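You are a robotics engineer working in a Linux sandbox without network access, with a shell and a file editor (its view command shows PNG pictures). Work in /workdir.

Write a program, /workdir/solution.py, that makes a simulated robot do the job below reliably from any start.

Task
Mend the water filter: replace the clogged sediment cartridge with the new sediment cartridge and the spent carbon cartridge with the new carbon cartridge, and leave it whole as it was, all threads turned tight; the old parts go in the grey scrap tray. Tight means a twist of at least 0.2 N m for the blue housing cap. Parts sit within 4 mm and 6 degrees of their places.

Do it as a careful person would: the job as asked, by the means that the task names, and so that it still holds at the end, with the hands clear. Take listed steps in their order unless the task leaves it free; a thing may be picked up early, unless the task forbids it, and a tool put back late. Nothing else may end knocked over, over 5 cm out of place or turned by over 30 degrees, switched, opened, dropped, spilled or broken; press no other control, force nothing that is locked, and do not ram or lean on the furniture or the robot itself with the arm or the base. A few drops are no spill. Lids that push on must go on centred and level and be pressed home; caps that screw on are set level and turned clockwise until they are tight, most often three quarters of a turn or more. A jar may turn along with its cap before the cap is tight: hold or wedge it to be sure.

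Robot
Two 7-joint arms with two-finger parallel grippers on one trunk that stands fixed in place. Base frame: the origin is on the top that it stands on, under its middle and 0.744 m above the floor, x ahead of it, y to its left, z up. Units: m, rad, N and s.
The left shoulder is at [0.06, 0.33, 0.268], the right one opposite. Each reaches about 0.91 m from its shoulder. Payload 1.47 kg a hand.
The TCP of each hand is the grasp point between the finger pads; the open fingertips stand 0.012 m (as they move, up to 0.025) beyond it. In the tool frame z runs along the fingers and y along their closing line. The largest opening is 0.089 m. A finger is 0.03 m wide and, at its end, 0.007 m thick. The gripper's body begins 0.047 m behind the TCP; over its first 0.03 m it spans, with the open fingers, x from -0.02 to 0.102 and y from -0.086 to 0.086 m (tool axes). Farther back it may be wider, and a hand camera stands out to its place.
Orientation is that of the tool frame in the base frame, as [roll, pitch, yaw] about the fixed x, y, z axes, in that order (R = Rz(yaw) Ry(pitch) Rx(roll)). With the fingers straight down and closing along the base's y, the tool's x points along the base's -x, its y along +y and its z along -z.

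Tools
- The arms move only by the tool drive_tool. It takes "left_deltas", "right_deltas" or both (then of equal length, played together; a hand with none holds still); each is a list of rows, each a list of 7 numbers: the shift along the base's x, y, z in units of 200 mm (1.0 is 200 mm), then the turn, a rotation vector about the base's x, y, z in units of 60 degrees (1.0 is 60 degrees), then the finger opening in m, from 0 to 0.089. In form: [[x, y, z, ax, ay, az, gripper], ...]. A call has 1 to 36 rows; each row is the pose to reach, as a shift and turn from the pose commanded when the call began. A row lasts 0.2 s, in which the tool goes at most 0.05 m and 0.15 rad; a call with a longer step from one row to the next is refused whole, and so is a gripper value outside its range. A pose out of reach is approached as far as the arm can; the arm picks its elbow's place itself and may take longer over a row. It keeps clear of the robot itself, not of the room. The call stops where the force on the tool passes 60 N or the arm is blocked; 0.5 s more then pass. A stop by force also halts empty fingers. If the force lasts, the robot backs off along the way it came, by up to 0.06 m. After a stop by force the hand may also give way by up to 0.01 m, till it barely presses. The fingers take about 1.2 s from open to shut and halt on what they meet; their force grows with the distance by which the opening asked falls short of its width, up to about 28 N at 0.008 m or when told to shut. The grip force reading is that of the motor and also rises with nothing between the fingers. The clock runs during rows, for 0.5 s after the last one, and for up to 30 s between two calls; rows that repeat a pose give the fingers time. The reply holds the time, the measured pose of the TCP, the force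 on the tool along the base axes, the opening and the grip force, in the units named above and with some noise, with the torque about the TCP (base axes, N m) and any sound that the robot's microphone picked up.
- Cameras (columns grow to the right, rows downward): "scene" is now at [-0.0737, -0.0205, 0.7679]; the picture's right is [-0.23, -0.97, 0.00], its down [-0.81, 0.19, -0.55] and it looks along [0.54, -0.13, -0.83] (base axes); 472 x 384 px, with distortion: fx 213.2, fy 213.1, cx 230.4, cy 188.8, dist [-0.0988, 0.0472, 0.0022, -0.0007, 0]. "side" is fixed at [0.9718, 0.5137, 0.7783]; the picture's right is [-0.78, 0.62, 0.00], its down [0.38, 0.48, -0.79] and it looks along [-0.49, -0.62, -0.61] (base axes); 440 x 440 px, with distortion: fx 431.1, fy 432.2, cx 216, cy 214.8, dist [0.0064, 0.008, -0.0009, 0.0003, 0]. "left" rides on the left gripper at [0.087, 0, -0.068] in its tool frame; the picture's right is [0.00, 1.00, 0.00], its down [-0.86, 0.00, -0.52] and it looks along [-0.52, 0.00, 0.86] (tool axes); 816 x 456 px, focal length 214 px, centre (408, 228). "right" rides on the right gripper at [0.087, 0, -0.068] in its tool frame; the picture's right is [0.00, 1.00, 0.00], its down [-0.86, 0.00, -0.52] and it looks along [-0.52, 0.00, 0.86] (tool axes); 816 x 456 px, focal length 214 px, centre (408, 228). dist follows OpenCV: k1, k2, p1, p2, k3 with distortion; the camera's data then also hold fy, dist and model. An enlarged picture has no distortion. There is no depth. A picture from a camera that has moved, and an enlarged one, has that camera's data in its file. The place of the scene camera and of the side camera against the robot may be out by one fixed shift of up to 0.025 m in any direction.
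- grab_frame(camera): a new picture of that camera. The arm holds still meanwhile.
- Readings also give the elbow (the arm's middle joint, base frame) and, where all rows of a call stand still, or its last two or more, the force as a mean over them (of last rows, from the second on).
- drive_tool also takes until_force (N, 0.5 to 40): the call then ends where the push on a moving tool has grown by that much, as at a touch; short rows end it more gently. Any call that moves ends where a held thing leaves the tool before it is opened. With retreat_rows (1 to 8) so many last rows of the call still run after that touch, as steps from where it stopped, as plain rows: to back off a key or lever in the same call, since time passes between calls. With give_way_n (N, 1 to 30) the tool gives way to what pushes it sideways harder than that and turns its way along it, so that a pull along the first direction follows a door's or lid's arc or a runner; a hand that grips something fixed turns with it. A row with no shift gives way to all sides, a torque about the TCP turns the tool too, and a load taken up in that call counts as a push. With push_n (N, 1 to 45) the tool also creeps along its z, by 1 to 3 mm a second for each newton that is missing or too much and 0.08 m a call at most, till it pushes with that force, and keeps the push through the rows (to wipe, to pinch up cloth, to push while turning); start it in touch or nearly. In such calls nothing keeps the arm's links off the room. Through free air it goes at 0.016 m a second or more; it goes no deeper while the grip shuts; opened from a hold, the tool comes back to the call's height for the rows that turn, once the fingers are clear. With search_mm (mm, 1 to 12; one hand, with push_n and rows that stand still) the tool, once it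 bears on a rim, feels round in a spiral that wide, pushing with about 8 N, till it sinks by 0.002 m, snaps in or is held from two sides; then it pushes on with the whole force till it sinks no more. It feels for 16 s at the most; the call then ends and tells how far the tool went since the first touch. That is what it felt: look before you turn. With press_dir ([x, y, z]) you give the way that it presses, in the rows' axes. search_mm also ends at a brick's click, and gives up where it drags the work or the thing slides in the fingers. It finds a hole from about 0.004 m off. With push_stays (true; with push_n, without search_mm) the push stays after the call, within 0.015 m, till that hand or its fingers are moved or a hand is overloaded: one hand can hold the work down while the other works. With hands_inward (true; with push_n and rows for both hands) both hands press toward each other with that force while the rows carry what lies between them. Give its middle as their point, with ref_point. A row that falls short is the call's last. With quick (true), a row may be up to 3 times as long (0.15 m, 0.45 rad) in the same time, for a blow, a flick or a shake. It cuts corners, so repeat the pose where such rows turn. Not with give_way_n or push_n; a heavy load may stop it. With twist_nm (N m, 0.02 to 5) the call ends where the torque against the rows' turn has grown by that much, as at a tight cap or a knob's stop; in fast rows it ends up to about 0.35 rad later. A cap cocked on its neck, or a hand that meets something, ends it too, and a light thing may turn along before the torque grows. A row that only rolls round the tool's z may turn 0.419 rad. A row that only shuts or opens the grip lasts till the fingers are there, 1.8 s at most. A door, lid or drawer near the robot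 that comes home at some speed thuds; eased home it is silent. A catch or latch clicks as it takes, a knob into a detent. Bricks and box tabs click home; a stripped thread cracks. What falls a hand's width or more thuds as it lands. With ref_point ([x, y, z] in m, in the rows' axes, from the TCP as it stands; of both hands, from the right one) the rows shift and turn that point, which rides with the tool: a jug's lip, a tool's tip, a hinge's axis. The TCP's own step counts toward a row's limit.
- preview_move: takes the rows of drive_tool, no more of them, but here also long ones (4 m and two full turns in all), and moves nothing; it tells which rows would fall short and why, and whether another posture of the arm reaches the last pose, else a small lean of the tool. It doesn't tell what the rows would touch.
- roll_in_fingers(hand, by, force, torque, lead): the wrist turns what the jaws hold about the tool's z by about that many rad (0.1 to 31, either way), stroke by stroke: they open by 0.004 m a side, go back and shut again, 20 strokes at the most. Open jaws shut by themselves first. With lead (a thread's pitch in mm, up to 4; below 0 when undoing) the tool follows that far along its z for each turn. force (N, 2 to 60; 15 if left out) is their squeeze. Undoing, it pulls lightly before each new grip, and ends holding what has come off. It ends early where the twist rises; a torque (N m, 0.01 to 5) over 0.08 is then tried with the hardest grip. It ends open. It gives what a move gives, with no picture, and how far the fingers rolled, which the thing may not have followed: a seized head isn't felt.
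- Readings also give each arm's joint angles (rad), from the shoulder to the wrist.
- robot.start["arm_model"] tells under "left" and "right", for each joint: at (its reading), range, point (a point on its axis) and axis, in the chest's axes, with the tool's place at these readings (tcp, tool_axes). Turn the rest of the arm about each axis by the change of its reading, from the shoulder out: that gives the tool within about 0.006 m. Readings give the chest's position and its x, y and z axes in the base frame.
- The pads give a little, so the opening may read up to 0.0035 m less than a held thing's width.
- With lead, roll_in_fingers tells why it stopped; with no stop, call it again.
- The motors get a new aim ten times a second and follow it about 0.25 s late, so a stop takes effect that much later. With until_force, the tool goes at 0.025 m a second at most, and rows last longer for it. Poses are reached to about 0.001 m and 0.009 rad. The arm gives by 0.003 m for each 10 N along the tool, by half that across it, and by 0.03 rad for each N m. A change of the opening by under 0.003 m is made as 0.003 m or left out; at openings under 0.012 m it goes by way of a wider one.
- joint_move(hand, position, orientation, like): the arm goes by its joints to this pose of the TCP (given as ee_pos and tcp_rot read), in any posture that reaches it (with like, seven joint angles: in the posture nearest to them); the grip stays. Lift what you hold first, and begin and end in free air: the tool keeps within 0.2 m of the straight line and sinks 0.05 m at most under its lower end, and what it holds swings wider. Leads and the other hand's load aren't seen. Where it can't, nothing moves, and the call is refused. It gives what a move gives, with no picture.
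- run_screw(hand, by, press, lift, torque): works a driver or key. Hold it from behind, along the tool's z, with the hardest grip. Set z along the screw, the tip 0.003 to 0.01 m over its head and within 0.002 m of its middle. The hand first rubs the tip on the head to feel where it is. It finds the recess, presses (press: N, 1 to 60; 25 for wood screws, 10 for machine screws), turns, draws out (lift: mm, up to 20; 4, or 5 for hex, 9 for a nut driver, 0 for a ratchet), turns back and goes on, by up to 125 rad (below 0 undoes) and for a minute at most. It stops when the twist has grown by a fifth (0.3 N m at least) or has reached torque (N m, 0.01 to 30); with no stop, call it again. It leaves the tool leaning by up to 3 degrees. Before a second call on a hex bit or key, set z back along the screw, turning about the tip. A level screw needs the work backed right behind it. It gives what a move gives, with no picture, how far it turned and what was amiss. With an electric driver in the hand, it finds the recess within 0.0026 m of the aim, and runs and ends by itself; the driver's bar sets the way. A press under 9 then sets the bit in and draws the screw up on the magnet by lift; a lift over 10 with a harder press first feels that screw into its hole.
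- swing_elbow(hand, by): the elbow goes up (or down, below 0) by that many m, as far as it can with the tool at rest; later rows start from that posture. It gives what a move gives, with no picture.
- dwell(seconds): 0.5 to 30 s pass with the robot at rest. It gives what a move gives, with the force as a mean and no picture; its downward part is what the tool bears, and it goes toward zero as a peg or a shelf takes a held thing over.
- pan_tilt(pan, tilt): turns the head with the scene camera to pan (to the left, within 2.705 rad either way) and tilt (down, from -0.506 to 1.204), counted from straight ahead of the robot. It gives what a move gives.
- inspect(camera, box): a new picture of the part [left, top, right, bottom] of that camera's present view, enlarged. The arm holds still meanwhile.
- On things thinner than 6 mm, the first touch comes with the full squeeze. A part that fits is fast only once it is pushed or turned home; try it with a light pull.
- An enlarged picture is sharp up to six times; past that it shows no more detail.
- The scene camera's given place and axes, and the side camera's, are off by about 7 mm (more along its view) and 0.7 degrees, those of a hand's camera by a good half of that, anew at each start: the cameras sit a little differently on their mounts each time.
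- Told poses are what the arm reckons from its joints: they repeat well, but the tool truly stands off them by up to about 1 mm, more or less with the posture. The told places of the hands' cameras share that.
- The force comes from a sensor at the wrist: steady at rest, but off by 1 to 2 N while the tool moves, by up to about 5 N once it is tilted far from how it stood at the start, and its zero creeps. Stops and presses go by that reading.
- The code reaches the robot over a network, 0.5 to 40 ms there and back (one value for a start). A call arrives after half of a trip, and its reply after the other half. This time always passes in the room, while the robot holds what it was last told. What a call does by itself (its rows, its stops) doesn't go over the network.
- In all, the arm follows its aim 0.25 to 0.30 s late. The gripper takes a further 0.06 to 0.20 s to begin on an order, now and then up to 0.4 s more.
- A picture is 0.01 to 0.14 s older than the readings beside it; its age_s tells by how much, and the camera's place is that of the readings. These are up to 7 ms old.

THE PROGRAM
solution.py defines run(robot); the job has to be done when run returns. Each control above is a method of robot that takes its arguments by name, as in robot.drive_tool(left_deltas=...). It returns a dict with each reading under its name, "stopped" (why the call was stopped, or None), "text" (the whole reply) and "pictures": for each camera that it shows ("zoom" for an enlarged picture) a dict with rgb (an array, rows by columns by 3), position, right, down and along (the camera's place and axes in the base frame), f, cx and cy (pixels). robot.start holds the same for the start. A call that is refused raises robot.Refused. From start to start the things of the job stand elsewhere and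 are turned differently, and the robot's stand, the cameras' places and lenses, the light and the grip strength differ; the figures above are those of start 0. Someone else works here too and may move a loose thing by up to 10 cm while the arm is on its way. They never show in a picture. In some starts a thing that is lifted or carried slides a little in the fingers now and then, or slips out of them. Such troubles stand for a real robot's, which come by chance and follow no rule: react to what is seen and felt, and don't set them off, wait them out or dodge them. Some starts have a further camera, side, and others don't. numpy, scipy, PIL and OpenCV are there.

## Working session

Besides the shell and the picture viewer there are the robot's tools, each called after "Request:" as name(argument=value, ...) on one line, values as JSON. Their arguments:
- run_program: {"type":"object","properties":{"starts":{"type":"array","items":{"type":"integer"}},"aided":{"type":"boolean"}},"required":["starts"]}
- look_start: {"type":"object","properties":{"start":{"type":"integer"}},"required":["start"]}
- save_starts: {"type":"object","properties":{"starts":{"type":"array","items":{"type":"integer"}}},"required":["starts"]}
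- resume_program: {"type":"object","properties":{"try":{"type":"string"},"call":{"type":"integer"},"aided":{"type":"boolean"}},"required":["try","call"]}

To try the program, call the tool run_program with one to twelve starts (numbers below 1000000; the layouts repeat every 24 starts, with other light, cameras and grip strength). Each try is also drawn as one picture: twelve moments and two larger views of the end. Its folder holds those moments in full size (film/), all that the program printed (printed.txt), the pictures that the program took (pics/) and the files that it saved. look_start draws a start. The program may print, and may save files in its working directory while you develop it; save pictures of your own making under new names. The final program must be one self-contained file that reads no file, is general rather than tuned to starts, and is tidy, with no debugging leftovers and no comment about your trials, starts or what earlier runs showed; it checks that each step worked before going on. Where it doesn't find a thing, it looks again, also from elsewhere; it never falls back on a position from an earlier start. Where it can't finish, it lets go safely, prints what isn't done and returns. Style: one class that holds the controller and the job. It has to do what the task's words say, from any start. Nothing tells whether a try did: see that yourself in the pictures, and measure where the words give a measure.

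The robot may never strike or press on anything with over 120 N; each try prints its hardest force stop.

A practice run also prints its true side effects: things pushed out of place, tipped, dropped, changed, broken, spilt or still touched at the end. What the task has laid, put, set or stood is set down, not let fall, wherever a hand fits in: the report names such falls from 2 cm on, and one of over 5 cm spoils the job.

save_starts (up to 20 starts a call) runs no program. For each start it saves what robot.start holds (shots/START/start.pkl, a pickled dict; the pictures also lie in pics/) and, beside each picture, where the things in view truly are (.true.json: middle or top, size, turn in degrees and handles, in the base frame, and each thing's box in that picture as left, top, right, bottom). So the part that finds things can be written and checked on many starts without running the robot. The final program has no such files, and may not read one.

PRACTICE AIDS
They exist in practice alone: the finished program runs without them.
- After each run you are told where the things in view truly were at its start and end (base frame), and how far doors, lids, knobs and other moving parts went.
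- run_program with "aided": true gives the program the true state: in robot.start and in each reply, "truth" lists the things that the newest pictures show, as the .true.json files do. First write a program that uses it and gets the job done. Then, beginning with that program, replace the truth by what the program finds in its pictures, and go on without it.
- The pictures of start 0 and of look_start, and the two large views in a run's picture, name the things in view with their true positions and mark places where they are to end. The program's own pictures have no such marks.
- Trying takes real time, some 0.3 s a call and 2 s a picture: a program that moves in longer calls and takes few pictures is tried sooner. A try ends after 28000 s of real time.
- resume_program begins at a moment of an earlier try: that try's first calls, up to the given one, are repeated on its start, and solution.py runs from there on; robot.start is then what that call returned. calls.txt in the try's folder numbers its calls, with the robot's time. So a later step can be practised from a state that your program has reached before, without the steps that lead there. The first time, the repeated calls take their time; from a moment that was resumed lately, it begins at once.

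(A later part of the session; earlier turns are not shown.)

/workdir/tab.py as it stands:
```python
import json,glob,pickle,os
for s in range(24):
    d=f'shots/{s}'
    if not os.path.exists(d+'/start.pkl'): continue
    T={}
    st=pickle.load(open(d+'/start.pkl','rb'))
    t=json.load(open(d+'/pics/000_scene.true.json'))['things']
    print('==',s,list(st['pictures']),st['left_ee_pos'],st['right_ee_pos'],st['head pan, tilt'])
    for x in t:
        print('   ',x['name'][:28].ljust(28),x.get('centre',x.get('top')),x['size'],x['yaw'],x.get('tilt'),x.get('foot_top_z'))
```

```bash
cd /workdir; python3 tab.py | sed -n '171,400p' | grep -v -e resin -e clogged -e spent -e 'grey scrap'; 
cat > mont.py <<'E'
import sys,cv2,numpy as np,pickle
cam=sys.argv[1]; ss=[int(x) for x in sys.argv[3].split(',')]; cols=int(sys.argv[4]); sc=float(sys.argv[5]) if len(sys.argv)>5 else 1
ims=[]
for s in ss:
    st=pickle.load(open(f'shots/{s}/start.pkl','rb'))
    im=st['pictures'][cam]['rgb'][:,:,::-1].copy()
    im=cv2.resize(im,None,fx=sc,fy=sc,interpolation=cv2.INTER_CUBIC)
    cv2.putText(im,str(s),(5,20),0,0.7,(0,255,255),2)
    ims.append(im)
while len(ims)%cols: ims.append(ims[0]*0)
cv2.imwrite(sys.argv[2],np.vstack([np.hstack(ims[i:i+cols]) for i in range(0,len(ims),cols)]))
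E
mkdir -p v; python3 mont.py side v/a.png 0,1,2,3,4,5,6,7,8,9,10,11 4; python3 mont.py scene v/b.png 0,1,2,3,4,5,6,7,8,9,10,11 4
```

```text
    cartridge board              [0.502, -0.288, 0.002] [0.138, 0.215, 0.01] 86.0 0 [-0.003, 0.007]
== 13 ['scene', 'right', 'left', 'side'] [0.3812, 0.0905, 0.3231] [0.4105, -0.2925, 0.3283] [0.003, 0.742]
    three stage water filter     [0.545, -0.039, 0.063] [0.298, 0.127, 0.134] 99.0 0 [-0.004, 0.13]
    new sediment cartridge       [0.574, -0.298, 0.072] [0.049, 0.049, 0.132] 87.0 0 [0.006, 0.138]
    new carbon cartridge         [0.582, -0.519, 0.02] [0.049, 0.049, 0.132] 3.0 90 [-0.014, 0.054]
    blue housing cap             [0.574, -0.135, 0.157] [0.072, 0.072, 0.075] -93.0 0 [0.119, 0.194]
    blue housing cap             [0.559, -0.044, 0.155] [0.072, 0.072, 0.075] 99.0 0 [0.117, 0.192]
    blue housing cap             [0.544, 0.048, 0.155] [0.072, 0.072, 0.075] 99.0 0 [0.117, 0.192]
    filter scrap                 [0.508, 0.244, 0.0] [0.205, 0.274] 96.0 None None
    water filter leaflet         [0.18, -0.021, 0.128] [0.42, 0.193, 0.265] 92.0 0 [-0.004, 0.261]
    cartridge board              [0.524, -0.349, 0.001] [0.135, 0.215, 0.01] 94.0 0 [-0.004, 0.006]
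== 14 ['scene', 'right', 'left', 'side'] [0.3726, 0.1224, 0.3686] [0.358, -0.1578, 0.3232] [-0.084, 0.878]
    three stage water filter     [0.568, -0.012, 0.061] [0.273, 0.116, 0.123] 106.0 0 [-0.001, 0.122]
    new sediment cartridge       [0.437, -0.388, 0.07] [0.045, 0.045, 0.121] 139.0 0 [0.009, 0.13]
    new carbon cartridge         [0.679, -0.237, 0.021] [0.045, 0.045, 0.121] -75.0 90 [-0.01, 0.052]
    blue housing cap             [0.604, -0.097, 0.145] [0.066, 0.066, 0.069] 145.0 0 [0.111, 0.18]
    blue housing cap             [0.581, -0.014, 0.146] [0.066, 0.066, 0.069] -110.0 0 [0.112, 0.181]
    blue housing cap             [0.558, 0.068, 0.145] [0.066, 0.066, 0.069] 106.0 0 [0.11, 0.179]
    filter scrap                 [0.512, 0.272, 0.003] [0.201, 0.252] 92.0 None None
    water filter leaflet         [0.196, 0.021, 0.132] [0.42, 0.193, 0.265] 92.0 0 [-0.001, 0.264]
    cartridge board              [0.519, -0.34, 0.004] [0.145, 0.206, 0.01] 104.0 0 [-0.001, 0.009]
== 16 ['scene', 'right', 'left', 'side'] [0.3887, -0.051, 0.3223] [0.343, -0.3566, 0.3944] [-0.377, 1.033]
    three stage water filter     [0.478, -0.252, 0.062] [0.277, 0.118, 0.125] 7.0 0 [0.0, 0.124]
    new sediment cartridge       [0.085, -0.177, 0.022] [0.045, 0.045, 0.123] -92.0 90 [-0.005, 0.048]
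    new carbon cartridge         [0.172, -0.263, 0.07] [0.045, 0.045, 0.123] 133.0 0 [0.009, 0.132]
    blue housing cap             [0.388, -0.274, 0.147] [0.067, 0.067, 0.07] 7.0 0 [0.112, 0.182]
    blue housing cap             [0.474, -0.264, 0.147] [0.067, 0.067, 0.07] 7.0 0 [0.112, 0.182]
    blue housing cap             [0.56, -0.254, 0.147] [0.067, 0.067, 0.07] 7.0 0 [0.112, 0.182]
    filter scrap                 [0.795, -0.173, 0.004] [0.196, 0.254] 21.0 None None
    water filter leaflet         [0.471, 0.166, 0.132] [0.42, 0.193, 0.265] 8.0 0 [0.0, 0.265]
    cartridge board              [0.227, -0.209, 0.004] [0.142, 0.226, 0.01] -2.0 0 [0.0, 0.009]
== 17 ['scene', 'right', 'left', 'side'] [0.3167, -0.0454, 0.3721] [0.3526, -0.3446, 0.3733] [-0.4, 0.937]
    three stage water filter     [0.568, -0.263, 0.054] [0.267, 0.113, 0.12] 9.0 0 [-0.006, 0.114]
    new sediment cartridge       [0.188, -0.214, 0.062] [0.043, 0.043, 0.118] 60.0 0 [0.003, 0.121]
    new carbon cartridge         [0.207, -0.293, 0.062] [0.043, 0.043, 0.118] 114.0 0 [0.003, 0.121]
    blue housing cap             [0.482, -0.288, 0.137] [0.064, 0.064, 0.067] 75.0 0 [0.103, 0.17]
    blue housing cap             [0.564, -0.275, 0.136] [0.064, 0.064, 0.067] 9.0 0 [0.102, 0.17]
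    blue housing cap             [0.646, -0.263, 0.136] [0.064, 0.064, 0.067] 9.0 0 [0.102, 0.17]
    filter scrap                 [0.827, -0.178, -0.002] [0.18, 0.263] 1.0 None None
    cartridge board              [0.252, -0.232, -0.001] [0.133, 0.232, 0.01] -4.0 0 [-0.006, 0.003]
    water filter leaflet         [0.554, 0.175, 0.126] [0.42, 0.193, 0.265] -7.0 0 [-0.006, 0.259]
== 18 ['scene', 'right', 'left', 'side'] [0.3767, 0.1066, 0.3644] [0.3539, -0.1678, 0.3228] [-0.045, 0.878]
    three stage water filter     [0.591, -0.06, 0.05] [0.261, 0.111, 0.118] 101.0 0 [-0.009, 0.109]
    new sediment cartridge       [0.428, -0.385, 0.058] [0.043, 0.043, 0.116] -123.0 0 [0.001, 0.116]
    new carbon cartridge         [0.638, -0.297, 0.058] [0.043, 0.043, 0.116] -116.0 0 [0.001, 0.116]
    blue housing cap             [0.62, -0.143, 0.13] [0.063, 0.063, 0.066] 101.0 0 [0.098, 0.163]
    blue housing cap             [0.603, -0.063, 0.132] [0.063, 0.063, 0.066] -80.0 0 [0.099, 0.165]
    blue housing cap             [0.587, 0.017, 0.13] [0.063, 0.063, 0.066] 101.0 0 [0.098, 0.163]
    filter scrap                 [0.554, 0.23, -0.005] [0.208, 0.258] 97.0 None None
    water filter leaflet         [0.193, -0.014, 0.124] [0.42, 0.193, 0.265] 92.0 0 [-0.009, 0.256]
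    cartridge board              [0.545, -0.353, -0.004] [0.149, 0.233, 0.009] 83.0 0 [-0.009, 0.001]
== 19 ['scene', 'right', 'left', 'side'] [0.4291, 0.2537, 0.3237] [0.3675, -0.1341, 0.3356] [-0.063, 0.955]
    three stage water filter     [0.631, 0.064, 0.06] [0.268, 0.114, 0.12] 98.0 0 [0.0, 0.12]
    new sediment cartridge       [0.598, -0.368, 0.021] [0.044, 0.044, 0.119] 178.0 90 [-0.009, 0.051]
    new carbon cartridge         [0.348, -0.249, 0.021] [0.044, 0.044, 0.119] -89.0 90 [-0.009, 0.051]
    blue housing cap             [0.655, -0.023, 0.143] [0.065, 0.065, 0.067] 141.0 0 [0.109, 0.176]
    blue housing cap             [0.643, 0.06, 0.143] [0.065, 0.065, 0.067] -150.0 0 [0.11, 0.177]
    blue housing cap             [0.632, 0.142, 0.142] [0.065, 0.065, 0.067] 98.0 0 [0.109, 0.176]
    filter scrap                 [0.559, 0.359, 0.004] [0.195, 0.253] 81.0 None None
    water filter leaflet         [0.21, 0.083, 0.132] [0.42, 0.193, 0.265] 85.0 0 [0.0, 0.265]
    cartridge board              [0.551, -0.208, 0.005] [0.13, 0.212, 0.01] 90.0 0 [0.0, 0.01]
== 20 ['scene', 'right', 'left', 'side'] [0.3784, 0.1004, 0.402] [0.4279, -0.2683, 0.3664] [-0.136, 0.892]
    three stage water filter     [0.562, -0.048, 0.056] [0.272, 0.116, 0.122] 89.0 0 [-0.005, 0.117]
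    new sediment cartridge       [0.551, -0.434, 0.066] [0.044, 0.044, 0.12] -84.0 0 [0.005, 0.126]
    new carbon cartridge         [0.489, -0.285, 0.066] [0.044, 0.044, 0.12] 155.0 0 [0.005, 0.126]
    blue housing cap             [0.573, -0.138, 0.142] [0.066, 0.066, 0.068] -117.0 0 [0.107, 0.176]
    blue housing cap             [0.573, -0.054, 0.142] [0.066, 0.066, 0.068] -102.0 0 [0.108, 0.176]
    blue housing cap             [0.574, 0.031, 0.14] [0.066, 0.066, 0.068] 89.0 0 [0.106, 0.174]
    filter scrap                 [0.573, 0.222, -0.001] [0.186, 0.262] 92.0 None None
    cartridge board              [0.489, -0.355, 0.0] [0.151, 0.236, 0.01] 86.0 0 [-0.005, 0.005]
    water filter leaflet         [0.167, 0.003, 0.128] [0.42, 0.193, 0.265] 87.0 0 [-0.005, 0.26]
== 21 ['scene', 'right', 'left', 'side'] [0.4186, 0.1978, 0.3193] [0.3607, -0.1529, 0.4192] [-0.023, 0.86]
    three stage water filter     [0.583, 0.025, 0.062] [0.28, 0.119, 0.126] 74.0 0 [-0.001, 0.125]
    new sediment cartridge       [0.563, -0.201, 0.07] [0.046, 0.046, 0.124] -162.0 0 [0.008, 0.132]
    new carbon cartridge         [0.519, -0.427, 0.021] [0.046, 0.046, 0.124] 1.0 90 [-0.011, 0.053]
    blue housing cap             [0.569, -0.068, 0.148] [0.068, 0.068, 0.07] 74.0 0 [0.113, 0.183]
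    blue housing cap             [0.593, 0.016, 0.149] [0.068, 0.068, 0.07] 148.0 0 [0.114, 0.184]
    blue housing cap             [0.617, 0.1, 0.148] [0.068, 0.068, 0.07] 74.0 0 [0.113, 0.183]
    filter scrap                 [0.551, 0.31, 0.003] [0.183, 0.258] 90.0 None None
    water filter leaflet         [0.186, 0.045, 0.131] [0.42, 0.193, 0.265] 82.0 0 [-0.001, 0.264]
== 22 ['scene', 'right', 'left', 'side'] [0.3757, 0.1105, 0.3457] [0.3503, -0.1746, 0.3475] [-0.01, 0.862]
    three stage water filter     [0.57, -0.01, 0.058] [0.276, 0.118, 0.124] 72.0 0 [-0.004, 0.12]
    new sediment cartridge       [0.589, -0.271, 0.067] [0.045, 0.045, 0.122] -10.0 0 [0.006, 0.128]
    new carbon cartridge         [0.557, -0.36, 0.067] [0.045, 0.045, 0.122] -120.0 0 [0.006, 0.128]
    blue housing cap             [0.554, -0.101, 0.143] [0.067, 0.067, 0.07] 72.0 0 [0.108, 0.178]
    blue housing cap             [0.58, -0.019, 0.143] [0.067, 0.067, 0.07] 72.0 0 [0.108, 0.178]
    blue housing cap             [0.606, 0.063, 0.143] [0.067, 0.067, 0.07] 72.0 0 [0.108, 0.178]
    filter scrap                 [0.562, 0.28, 0.0] [0.206, 0.262] 92.0 None None
    water filter leaflet         [0.212, 0.03, 0.128] [0.42, 0.193, 0.265] 90.0 0 [-0.004, 0.261]
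    cartridge board              [0.549, -0.317, 0.001] [0.14, 0.226, 0.01] 82.0 0 [-0.004, 0.006]
== 23 ['scene', 'right', 'left', 'side'] [0.391, 0.0153, 0.403] [0.5497, -0.3298, 0.3567] [-0.291, 1.019]
    three stage water filter     [0.543, -0.211, 0.058] [0.285, 0.121, 0.128] -14.0 0 [-0.006, 0.123]
    new sediment cartridge       [0.073, -0.222, 0.018] [0.046, 0.046, 0.126] 87.0 90 [-0.014, 0.05]
    new carbon cartridge         [0.218, -0.291, 0.067] [0.046, 0.046, 0.126] -19.0 0 [0.004, 0.13]
    blue housing cap             [0.448, -0.199, 0.149] [0.069, 0.069, 0.072] -179.0 0 [0.113, 0.184]
    blue housing cap             [0.534, -0.221, 0.146] [0.069, 0.069, 0.072] -14.0 0 [0.111, 0.182]
    blue housing cap             [0.62, -0.243, 0.146] [0.069, 0.069, 0.072] -14.0 0 [0.111, 0.182]
    filter scrap                 [0.835, -0.157, -0.002] [0.184, 0.244] -5.0 None None
    water filter leaflet         [0.472, 0.187, 0.127] [0.42, 0.193, 0.265] 1.0 0 [-0.006, 0.26]
```

View /workdir/v/a.png

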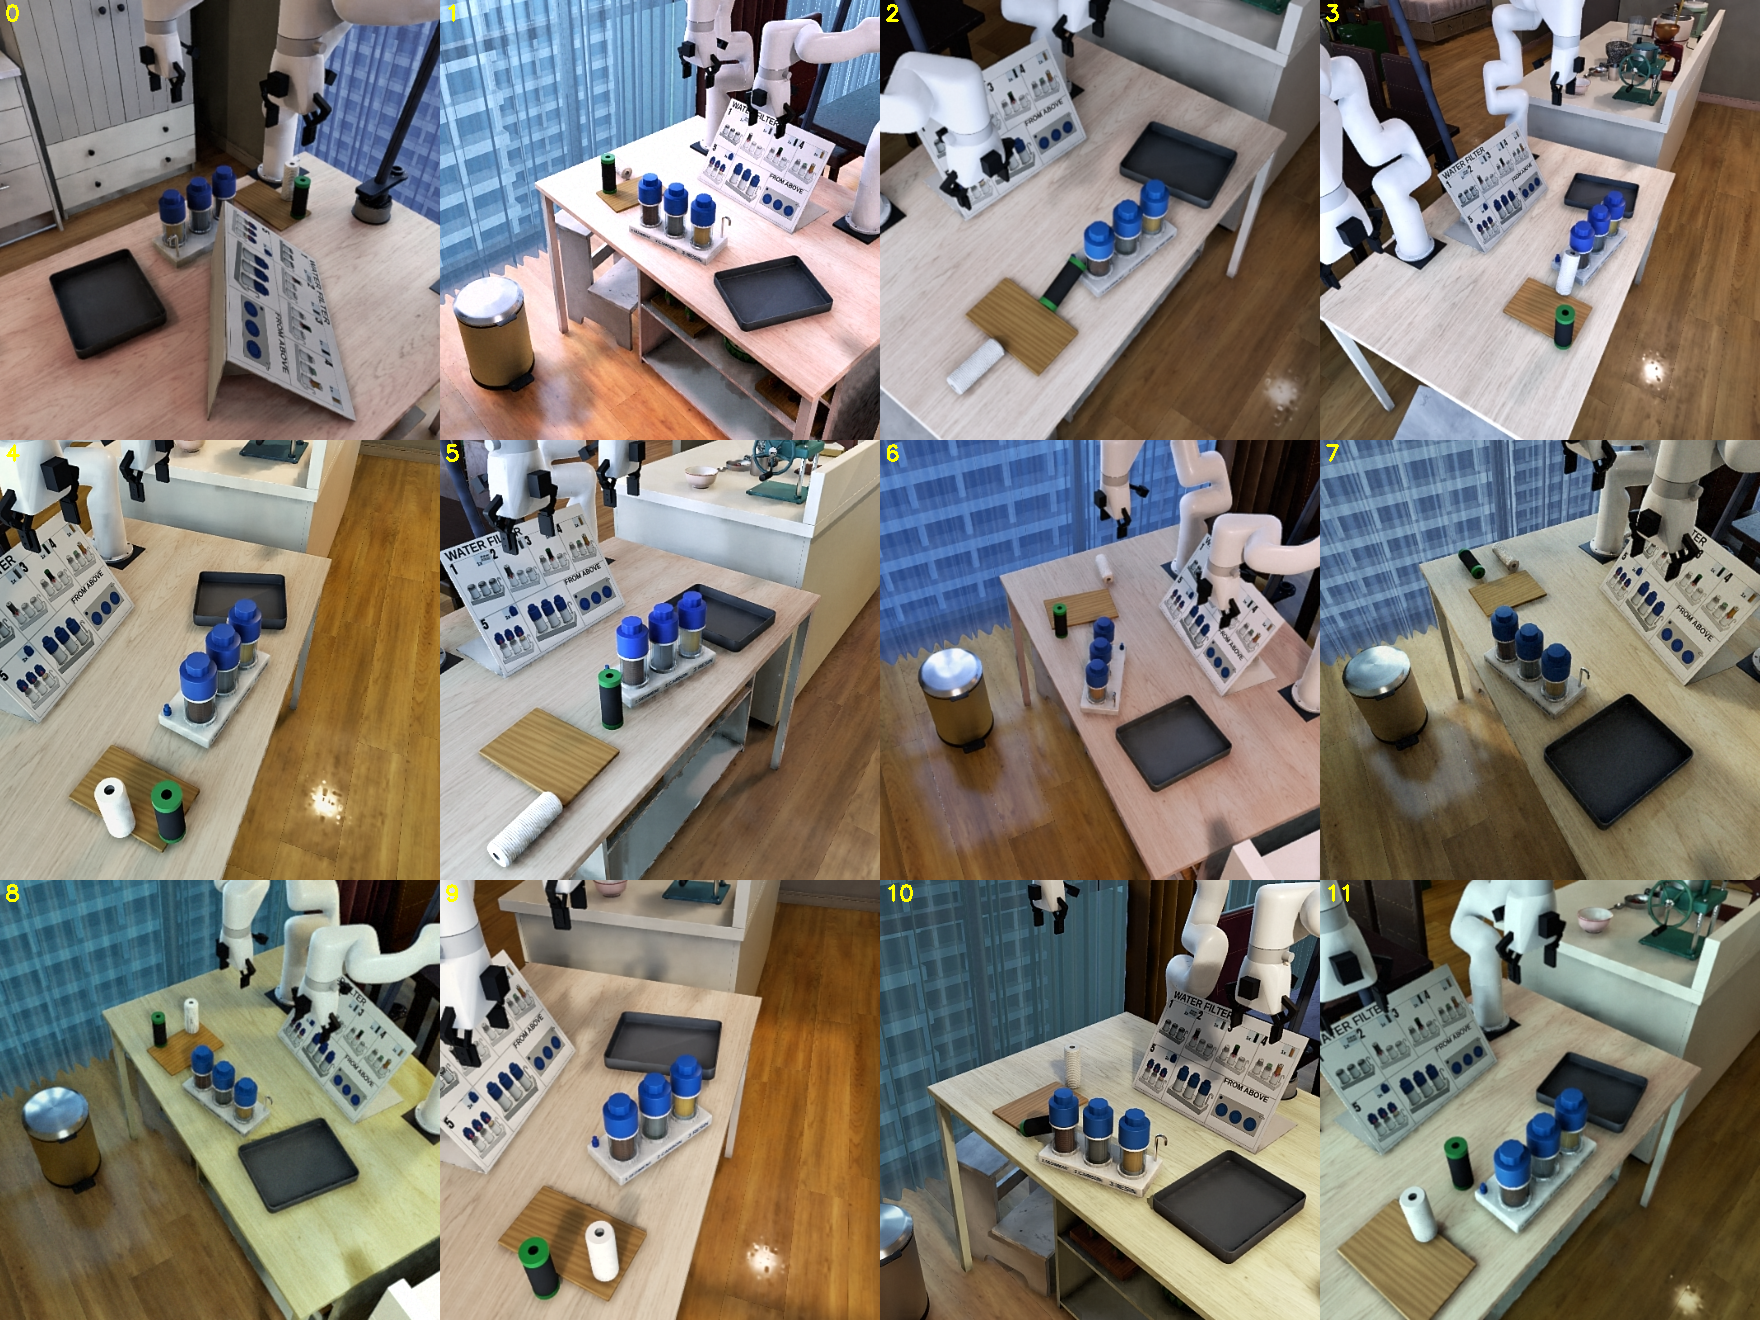

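View /workdir/v/b.png

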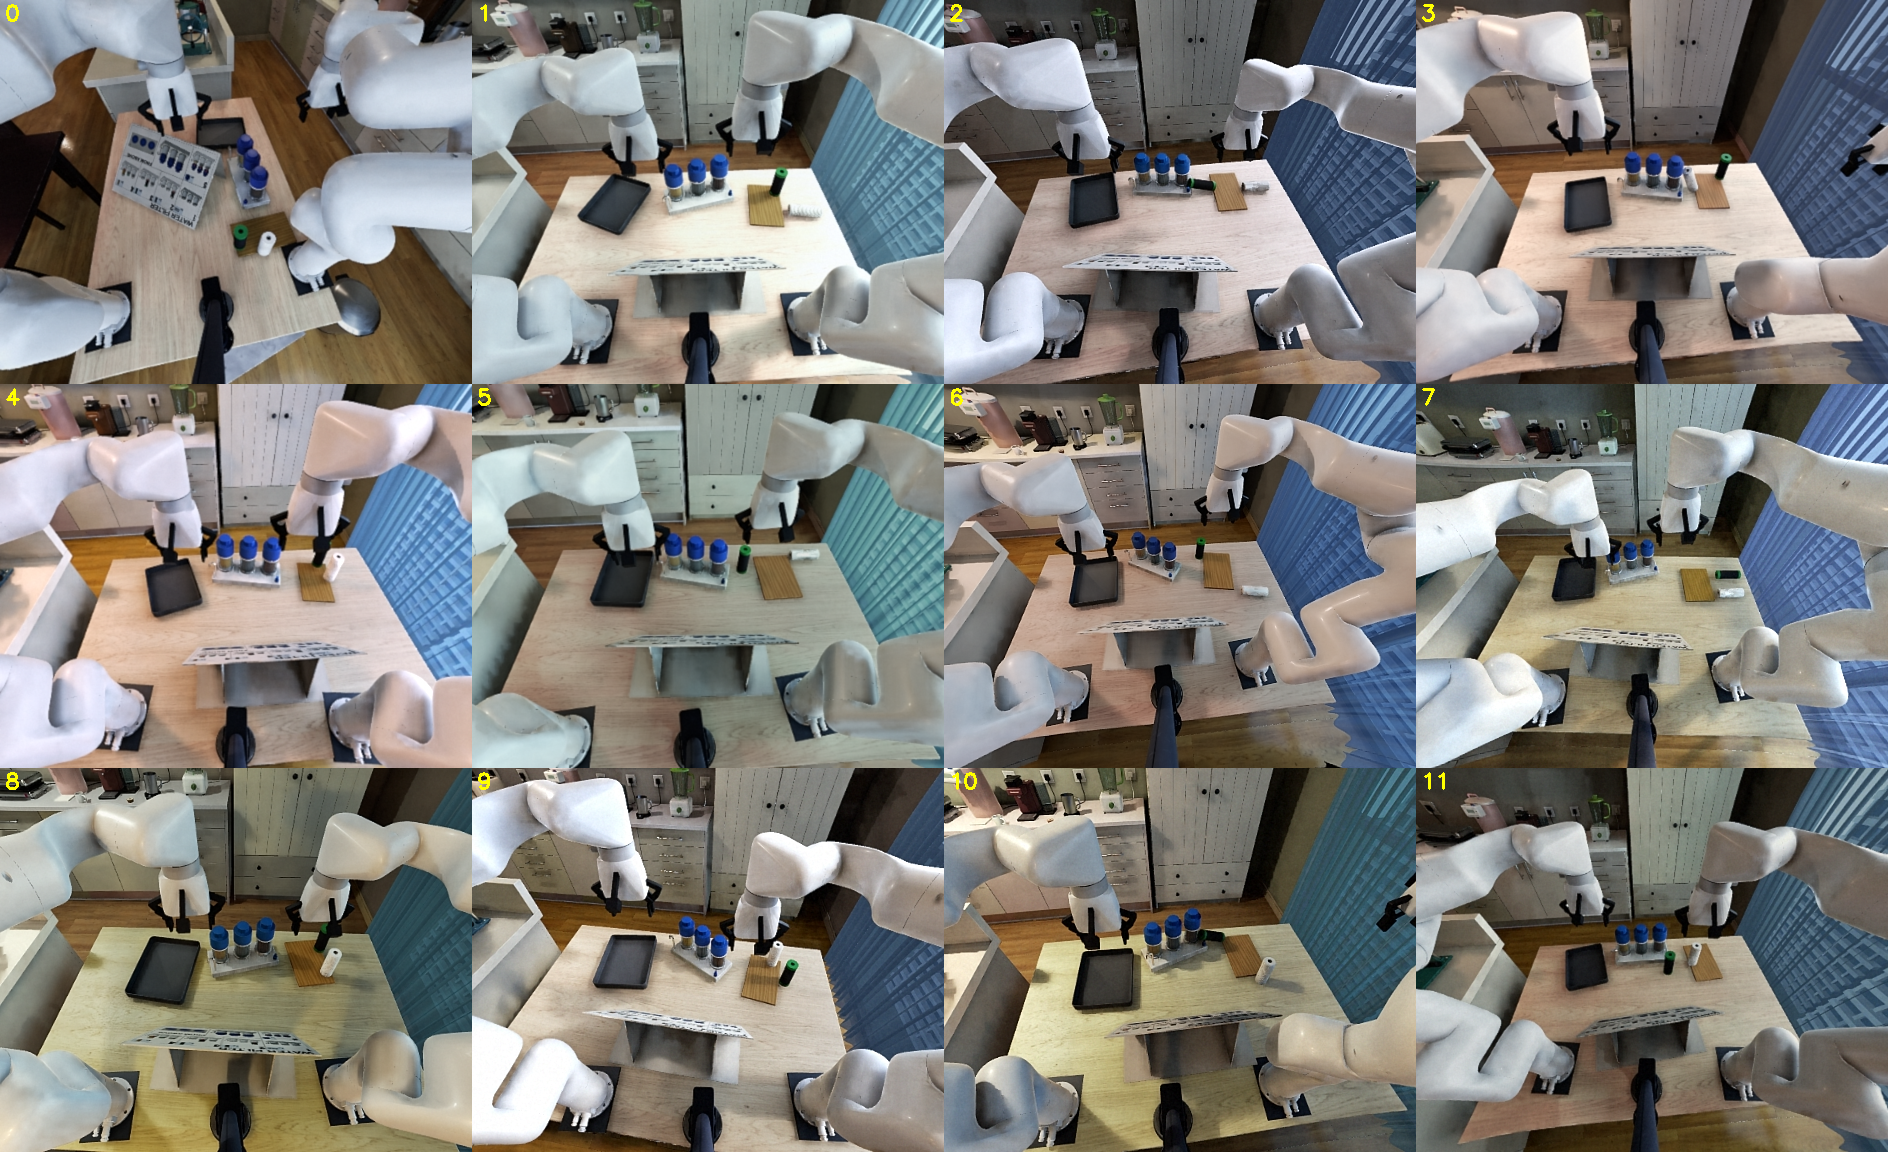

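```bash
cd /workdir; python3 mont.py side v/a.png 12,13,14,16,17,18,19,20,21,22,23 4; python3 mont.py right v/b.png 2,3,10,16,17,23 2
```

```text
(no output)
```

View /workdir/v/a.png

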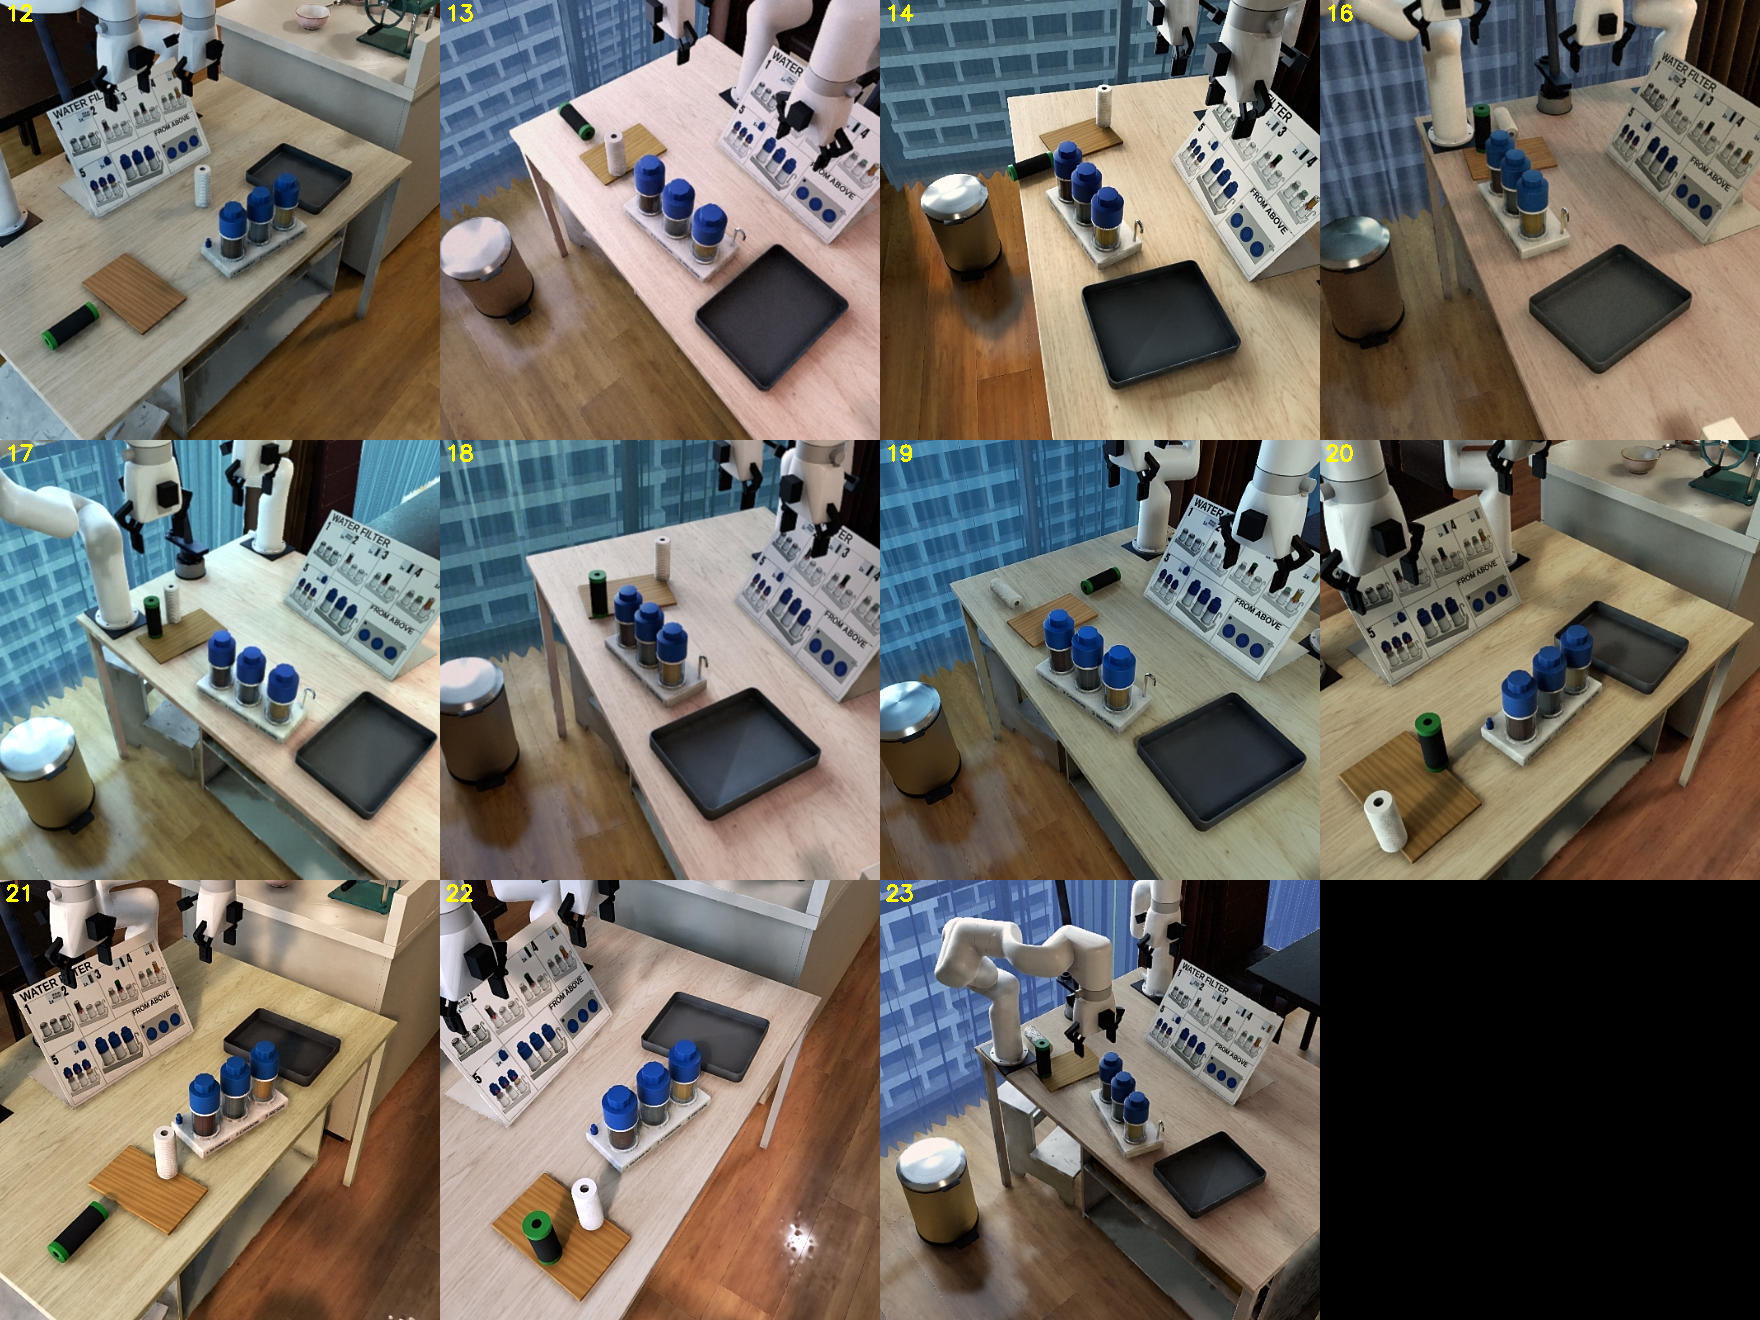

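View /workdir/v/b.png

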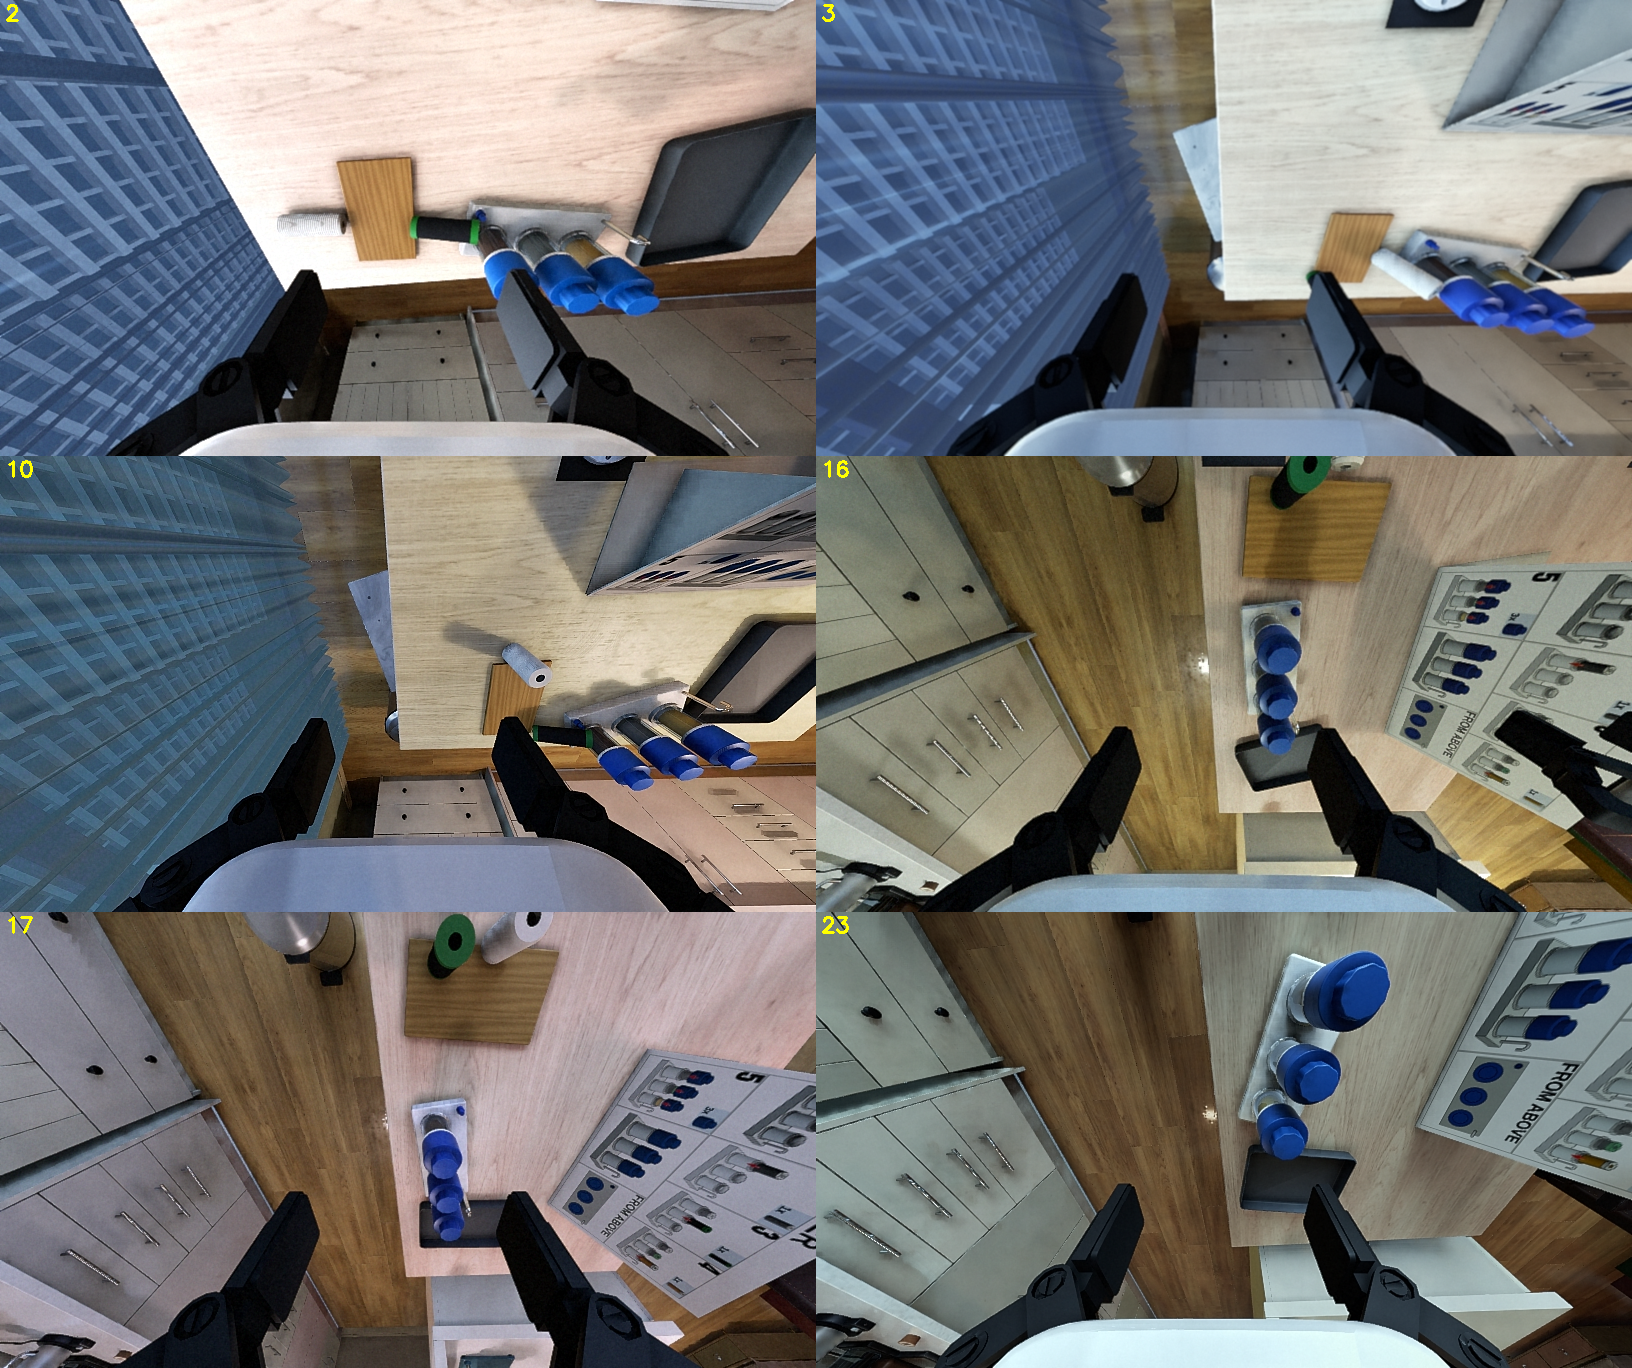

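```bash
cd /workdir; cat > base.py <<'E'
import numpy as np, cv2, pickle
from scipy.spatial.transform import Rotation as Rot
DOWN=np.diag([-1.,1.,-1.])
def Rz(a): return Rot.from_rotvec([0,0,a]).as_matrix()
def Rv(v): return Rot.from_rotvec(v).as_matrix()
class B:
    def __init__(s,robot):
        s.r=robot; s.last=robot.start; s.g={h:float(np.clip(robot.start[h+'_width'],0,0.089)) for h in('left','right')}
        s.truth=robot.start.get('truth')
    def up(s,rep,show=True):
        s.last=rep
        if rep.get('truth'): s.truth=rep['truth']
        if show: print('   >>',' | '.join(l for l in rep['text'].split('\n') if not any(k in l for k in('chest','head pan','elbow'))and not l.startswith(s.other))[:900])
        return rep
    other='left'
    def pose(s,h):
        return np.array(s.last[h+'_ee_pos']),Rot.from_euler('xyz',s.last[h+'_tcp_rot']).as_matrix()
    def move(s,h,p=None,R=None,g=None,v=0.045,w=0.14,hold=0,show=True,**kw):
        p0,R0=s.pose(h)
        p=p0 if p is None else np.array(p,float); R=R0 if R is None else R
        if g is not None: s.g[h]=g
        rv=Rot.from_matrix(R@R0.T).as_rotvec(); d=p-p0
        n=max(1,int(np.ceil(max(np.linalg.norm(d)/v,np.linalg.norm(rv)/w))))
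        rows=[list(d*(i/n)/0.2)+list(rv*(i/n)/(np.pi/3))+[s.g[h]] for i in range(1,n+1)]
        rows+=[rows[-1]]*hold
        rows=[[float(x) for x in r] for r in rows]
        assert len(rows)<=36,len(rows)
        print('move',h,np.round(p,4),kw)
        return s.up(s.r.drive_tool(**{h+'_deltas':rows},**kw),show)
    def things(s,name):
        t=s.truth['things'] if isinstance(s.truth,dict) else s.truth
        return [x for x in t if name in x['name']]
    def look(s,h,cam_pos,target,yaw):
        """camera at cam_pos looking at target"""
        a=np.array(target)-np.array(cam_pos); a/=np.linalg.norm(a)
        r=np.array([-np.sin(yaw),np.cos(yaw),0]); r-=a*(r@a); r/=np.linalg.norm(r)
        d=np.cross(a,r)
        C=np.column_stack([r,d,a]); Ct=np.column_stack([[0,1,0],[-0.856,0,-0.517],[-0.517,0,0.856]])
        R=Rot.from_matrix(C@Ct.T).as_matrix()
        return np.array(cam_pos)-R@np.array([0.087,0,-0.068]),R
E
cat > exp1.py <<'E'
def run(robot):
    b=B(robot)
    print(type(robot.start['truth']))
    print([m for m in dir(robot) if not m.startswith('_')])
    robot.inspect(camera='side',box=[0,50,220,280])
    robot.inspect(camera='side',box=[150,170,300,330])
    caps=sorted([np.array(c['centre']) for c in b.things('cap')],key=lambda c:c[1])
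    c=caps[0]
    r=b.move('right',[c[0],c[1],0.26],DOWN)
    print(r.keys(), r['pictures'].keys())
    robot.grab_frame(camera='right')
    r=robot.inspect(camera='right',box=[308,150,508,300])
    print({k:v for k,v in r['pictures']['zoom'].items() if k!='rgb'}, r['pictures']['zoom']['rgb'].shape)
    r=b.move('right',[c[0]-0.12,c[1],0.2],Rv([0,-0.3,0])@DOWN)
    robot.grab_frame(camera='right')
    r=robot.inspect(camera='right',box=[308,100,608,300])
    r=b.move('right',[c[0]-0.1,c[1],0.3],DOWN)
    r=b.move('right',[0.42,-0.08,0.25],Rz(-3.0)@DOWN)
    robot.grab_frame(camera='right')
    r=robot.inspect(camera='right',box=[208,50,608,300])
E
cat base.py exp1.py > solution.py
```

```text
(no output)
```

Request:
run_program(starts=[20], aided=true)

```text
start 20: the program ran to its end; ended at 9 s after 12 calls; force stops 0; side effects: none; picture: runs/003_start20/film.png
truly, at the start (base frame, m): three stage water filter middle [0.562, -0.048, 0.056], turned 89.0 degrees; new sediment cartridge middle [0.551, -0.434, 0.066], turned -84.0 degrees; new carbon cartridge middle [0.489, -0.285, 0.066], turned 155.0 degrees; resin cartridge middle [0.574, 0.031, 0.086], turned 89.0 degrees; blue housing cap middle [0.573, -0.138, 0.142], turned -117.0 degrees; blue housing cap middle [0.573, -0.054, 0.142], turned -102.0 degrees; blue housing cap middle [0.574, 0.031, 0.14], turned 89.0 degrees; clogged sediment cartridge middle [0.573, -0.138, 0.086], turned 89.0 degrees; spent carbon cartridge middle [0.573, -0.054, 0.086], turned 89.0 degrees; filter scrap top [0.573, 0.222, -0.001], turned 92.0 degrees; cartridge board middle [0.489, -0.355, 0.0], turned 86.0 degrees; water filter leaflet middle [0.167, 0.003, 0.128], turned 87.0 degrees
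truly, at the end (base frame, m): three stage water filter middle [0.562, -0.048, 0.056], turned 89.0 degrees; new sediment cartridge middle [0.551, -0.434, 0.066], turned -84.0 degrees; new carbon cartridge middle [0.489, -0.285, 0.066], turned 155.0 degrees; resin cartridge middle [0.574, 0.031, 0.086], turned 89.0 degrees; blue housing cap middle [0.573, -0.138, 0.142], turned -117.0 degrees; blue housing cap middle [0.573, -0.054, 0.142], turned -102.0 degrees; blue housing cap middle [0.574, 0.031, 0.14], turned 89.0 degrees; clogged sediment cartridge middle [0.573, -0.138, 0.086], turned 89.0 degrees; spent carbon cartridge middle [0.573, -0.054, 0.086], turned 89.0 degrees; filter scrap top [0.573, 0.222, -0.001], turned 92.0 degrees; water filter leaflet middle [0.167, 0.003, 0.128], turned 87.0 degrees; cartridge board middle [0.489, -0.355, 0.0], turned 86.0 degrees; grey scrap tray middle [0.573, 0.222, 0.013], turned 92.0 degrees
<class 'list'>
['Refused', 'start']
move right [ 0.573 -0.138  0.26 ] {}
   >> time_s: 1.8 | right_ee_pos: [0.5734, -0.1383, 0.26] | right_tcp_rot: [3.142, -0.002, 3.141] | right_ft_force: [-0.3, -0.6, -0.1] | right_wrist_torque: [0.08, -0.05, 0.0] | right_width: 0.0888 | right_grasp_force: 0.1 | right_joint angles: [2.527, -0.557, -1.88, 1.613, -0.539, 1.375, -2.428] | right joints allow a turn about the tool's z of: [5.76, -0.873]
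dict_keys(['stopped', 'text', 'time_s', 'left_ee_pos', 'left_tcp_rot', 'left_ft_force', 'left_wrist_torque', 'left_width', 'left_grasp_force', 'left_joint angles', 'left_elbow', 'right_ee_pos', 'right_tcp_rot', 'right_ft_force', 'right_wrist_torque', 'right_width', 'right_grasp_force', 'right_joint angles', 'right_elbow', "right joints allow a turn about the tool's z of", 'chest position', 'chest axes', 'head pan, tilt', 'truth', 'pictures']) dict_keys([])
{'position': array([ 0.487 , -0.1383,  0.3288]), 'right': array([ 1.4e-03,  1.0e+00, -9.0e-04]), 'down': array([ 8.559e-01, -7.000e-04,  5.172e-01]), 'along': array([ 0.5172, -0.0015, -0.8559]), 'f': 651.7, 'cx': 408.0, 'cy': 237.1, 'age_s': 0.022} (456, 816, 3)
move right [ 0.453 -0.138  0.2  ] {}
   >> time_s: 3.1 | right_ee_pos: [0.452, -0.1374, 0.1997] | right_tcp_rot: [-3.142, 0.307, -3.14] | right_ft_force: [-0.6, -1.0, -0.5] | right_wrist_torque: [0.13, -0.09, 0.04] | right_width: 0.0888 | right_grasp_force: 0.1 | right_joint angles: [1.578, -0.457, -1.004, 2.428, -0.766, 0.843, -2.082] | right joints allow a turn about the tool's z of: [5.411, -1.222]
move right [ 0.473 -0.138  0.3  ] {}
   >> time_s: 4.3 | right_ee_pos: [0.4739, -0.1385, 0.3002] | right_tcp_rot: [3.139, -0.007, 3.138] | right_ft_force: [0.1, 0.0, -0.1] | right_wrist_torque: [-0.01, 0.0, 0.0] | right_width: 0.0888 | right_grasp_force: 0.1 | right_joint angles: [1.874, -0.337, -1.269, 1.904, -0.321, 1.356, -2.442] | right joints allow a turn about the tool's z of: [5.585, -1.222]
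move right [ 0.42 -0.08  0.25] {}
   >> time_s: 9.2 | right_ee_pos: [0.4203, -0.0797, 0.2499] | right_tcp_rot: [-3.141, 0.0, 0.141] | right_ft_force: [0.3, -0.2, 0.0] | right_wrist_torque: [0.03, 0.04, 0.0] | right_width: 0.0888 | right_grasp_force: 0.0 | right_joint angles: [1.428, -0.166, -0.775, 2.105, -0.126, 1.159, 0.567] | right joints allow a turn about the tool's z of: [2.443, -4.363]
```

```bash
cd /workdir; ls runs/003_start20 runs/003_start20/pics; cat runs/003_start20/calls.txt | cut -c1-200; cat > m2.py <<'E'
import sys,cv2,numpy as np
out=sys.argv[1]; cols=int(sys.argv[2]); sc=float(sys.argv[3]); fs=sys.argv[4:]
ims=[cv2.imread(f) for f in fs]
ims=[cv2.resize(i,None,fx=sc,fy=sc,interpolation=cv2.INTER_AREA if sc<1 else cv2.INTER_CUBIC) for i in ims]
H=max(i.shape[0] for i in ims); W=max(i.shape[1] for i in ims)
o=[]
for f,i in zip(fs,ims):
    c=np.zeros((H,W,3),np.uint8); c[:i.shape[0],:i.shape[1]]=i
    cv2.putText(c,f.split('/')[-1][:-4],(3,12),0,0.45,(0,255,255),1); o.append(c)
while len(o)%cols: o.append(o[0]*0)
cv2.imwrite(out,np.vstack([np.hstack(o[i:i+cols]) for i in range(0,len(o),cols)]))
E
python3 m2.py v/a.png 2 1 runs/003_start20/pics/0{0[1-9],1?}_*.png
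```

```text
runs/003_start20:
calls.txt
film
film.png
pics
printed.txt
solution.py

runs/003_start20/pics:
000_left.json
000_left.png
000_right.json
000_right.png
000_scene.json
000_scene.png
000_side.json
000_side.png
001_zoom.json
001_zoom.png
002_zoom.json
002_zoom.png
004_right.json
004_right.png
005_zoom.json
005_zoom.png
007_right.json
007_right.png
008_zoom.json
008_zoom.png
012_right.json
012_right.png
013_zoom.json
013_zoom.png
1 0.1 s inspect
2 0.1 s inspect
3 1.8 s drive_tool
4 1.8 s grab_frame
5 1.8 s inspect
6 3.1 s drive_tool
7 3.1 s grab_frame
8 3.1 s inspect
9 4.3 s drive_tool
10 9.2 s drive_tool
11 9.2 s grab_frame
12 9.3 s inspect
```

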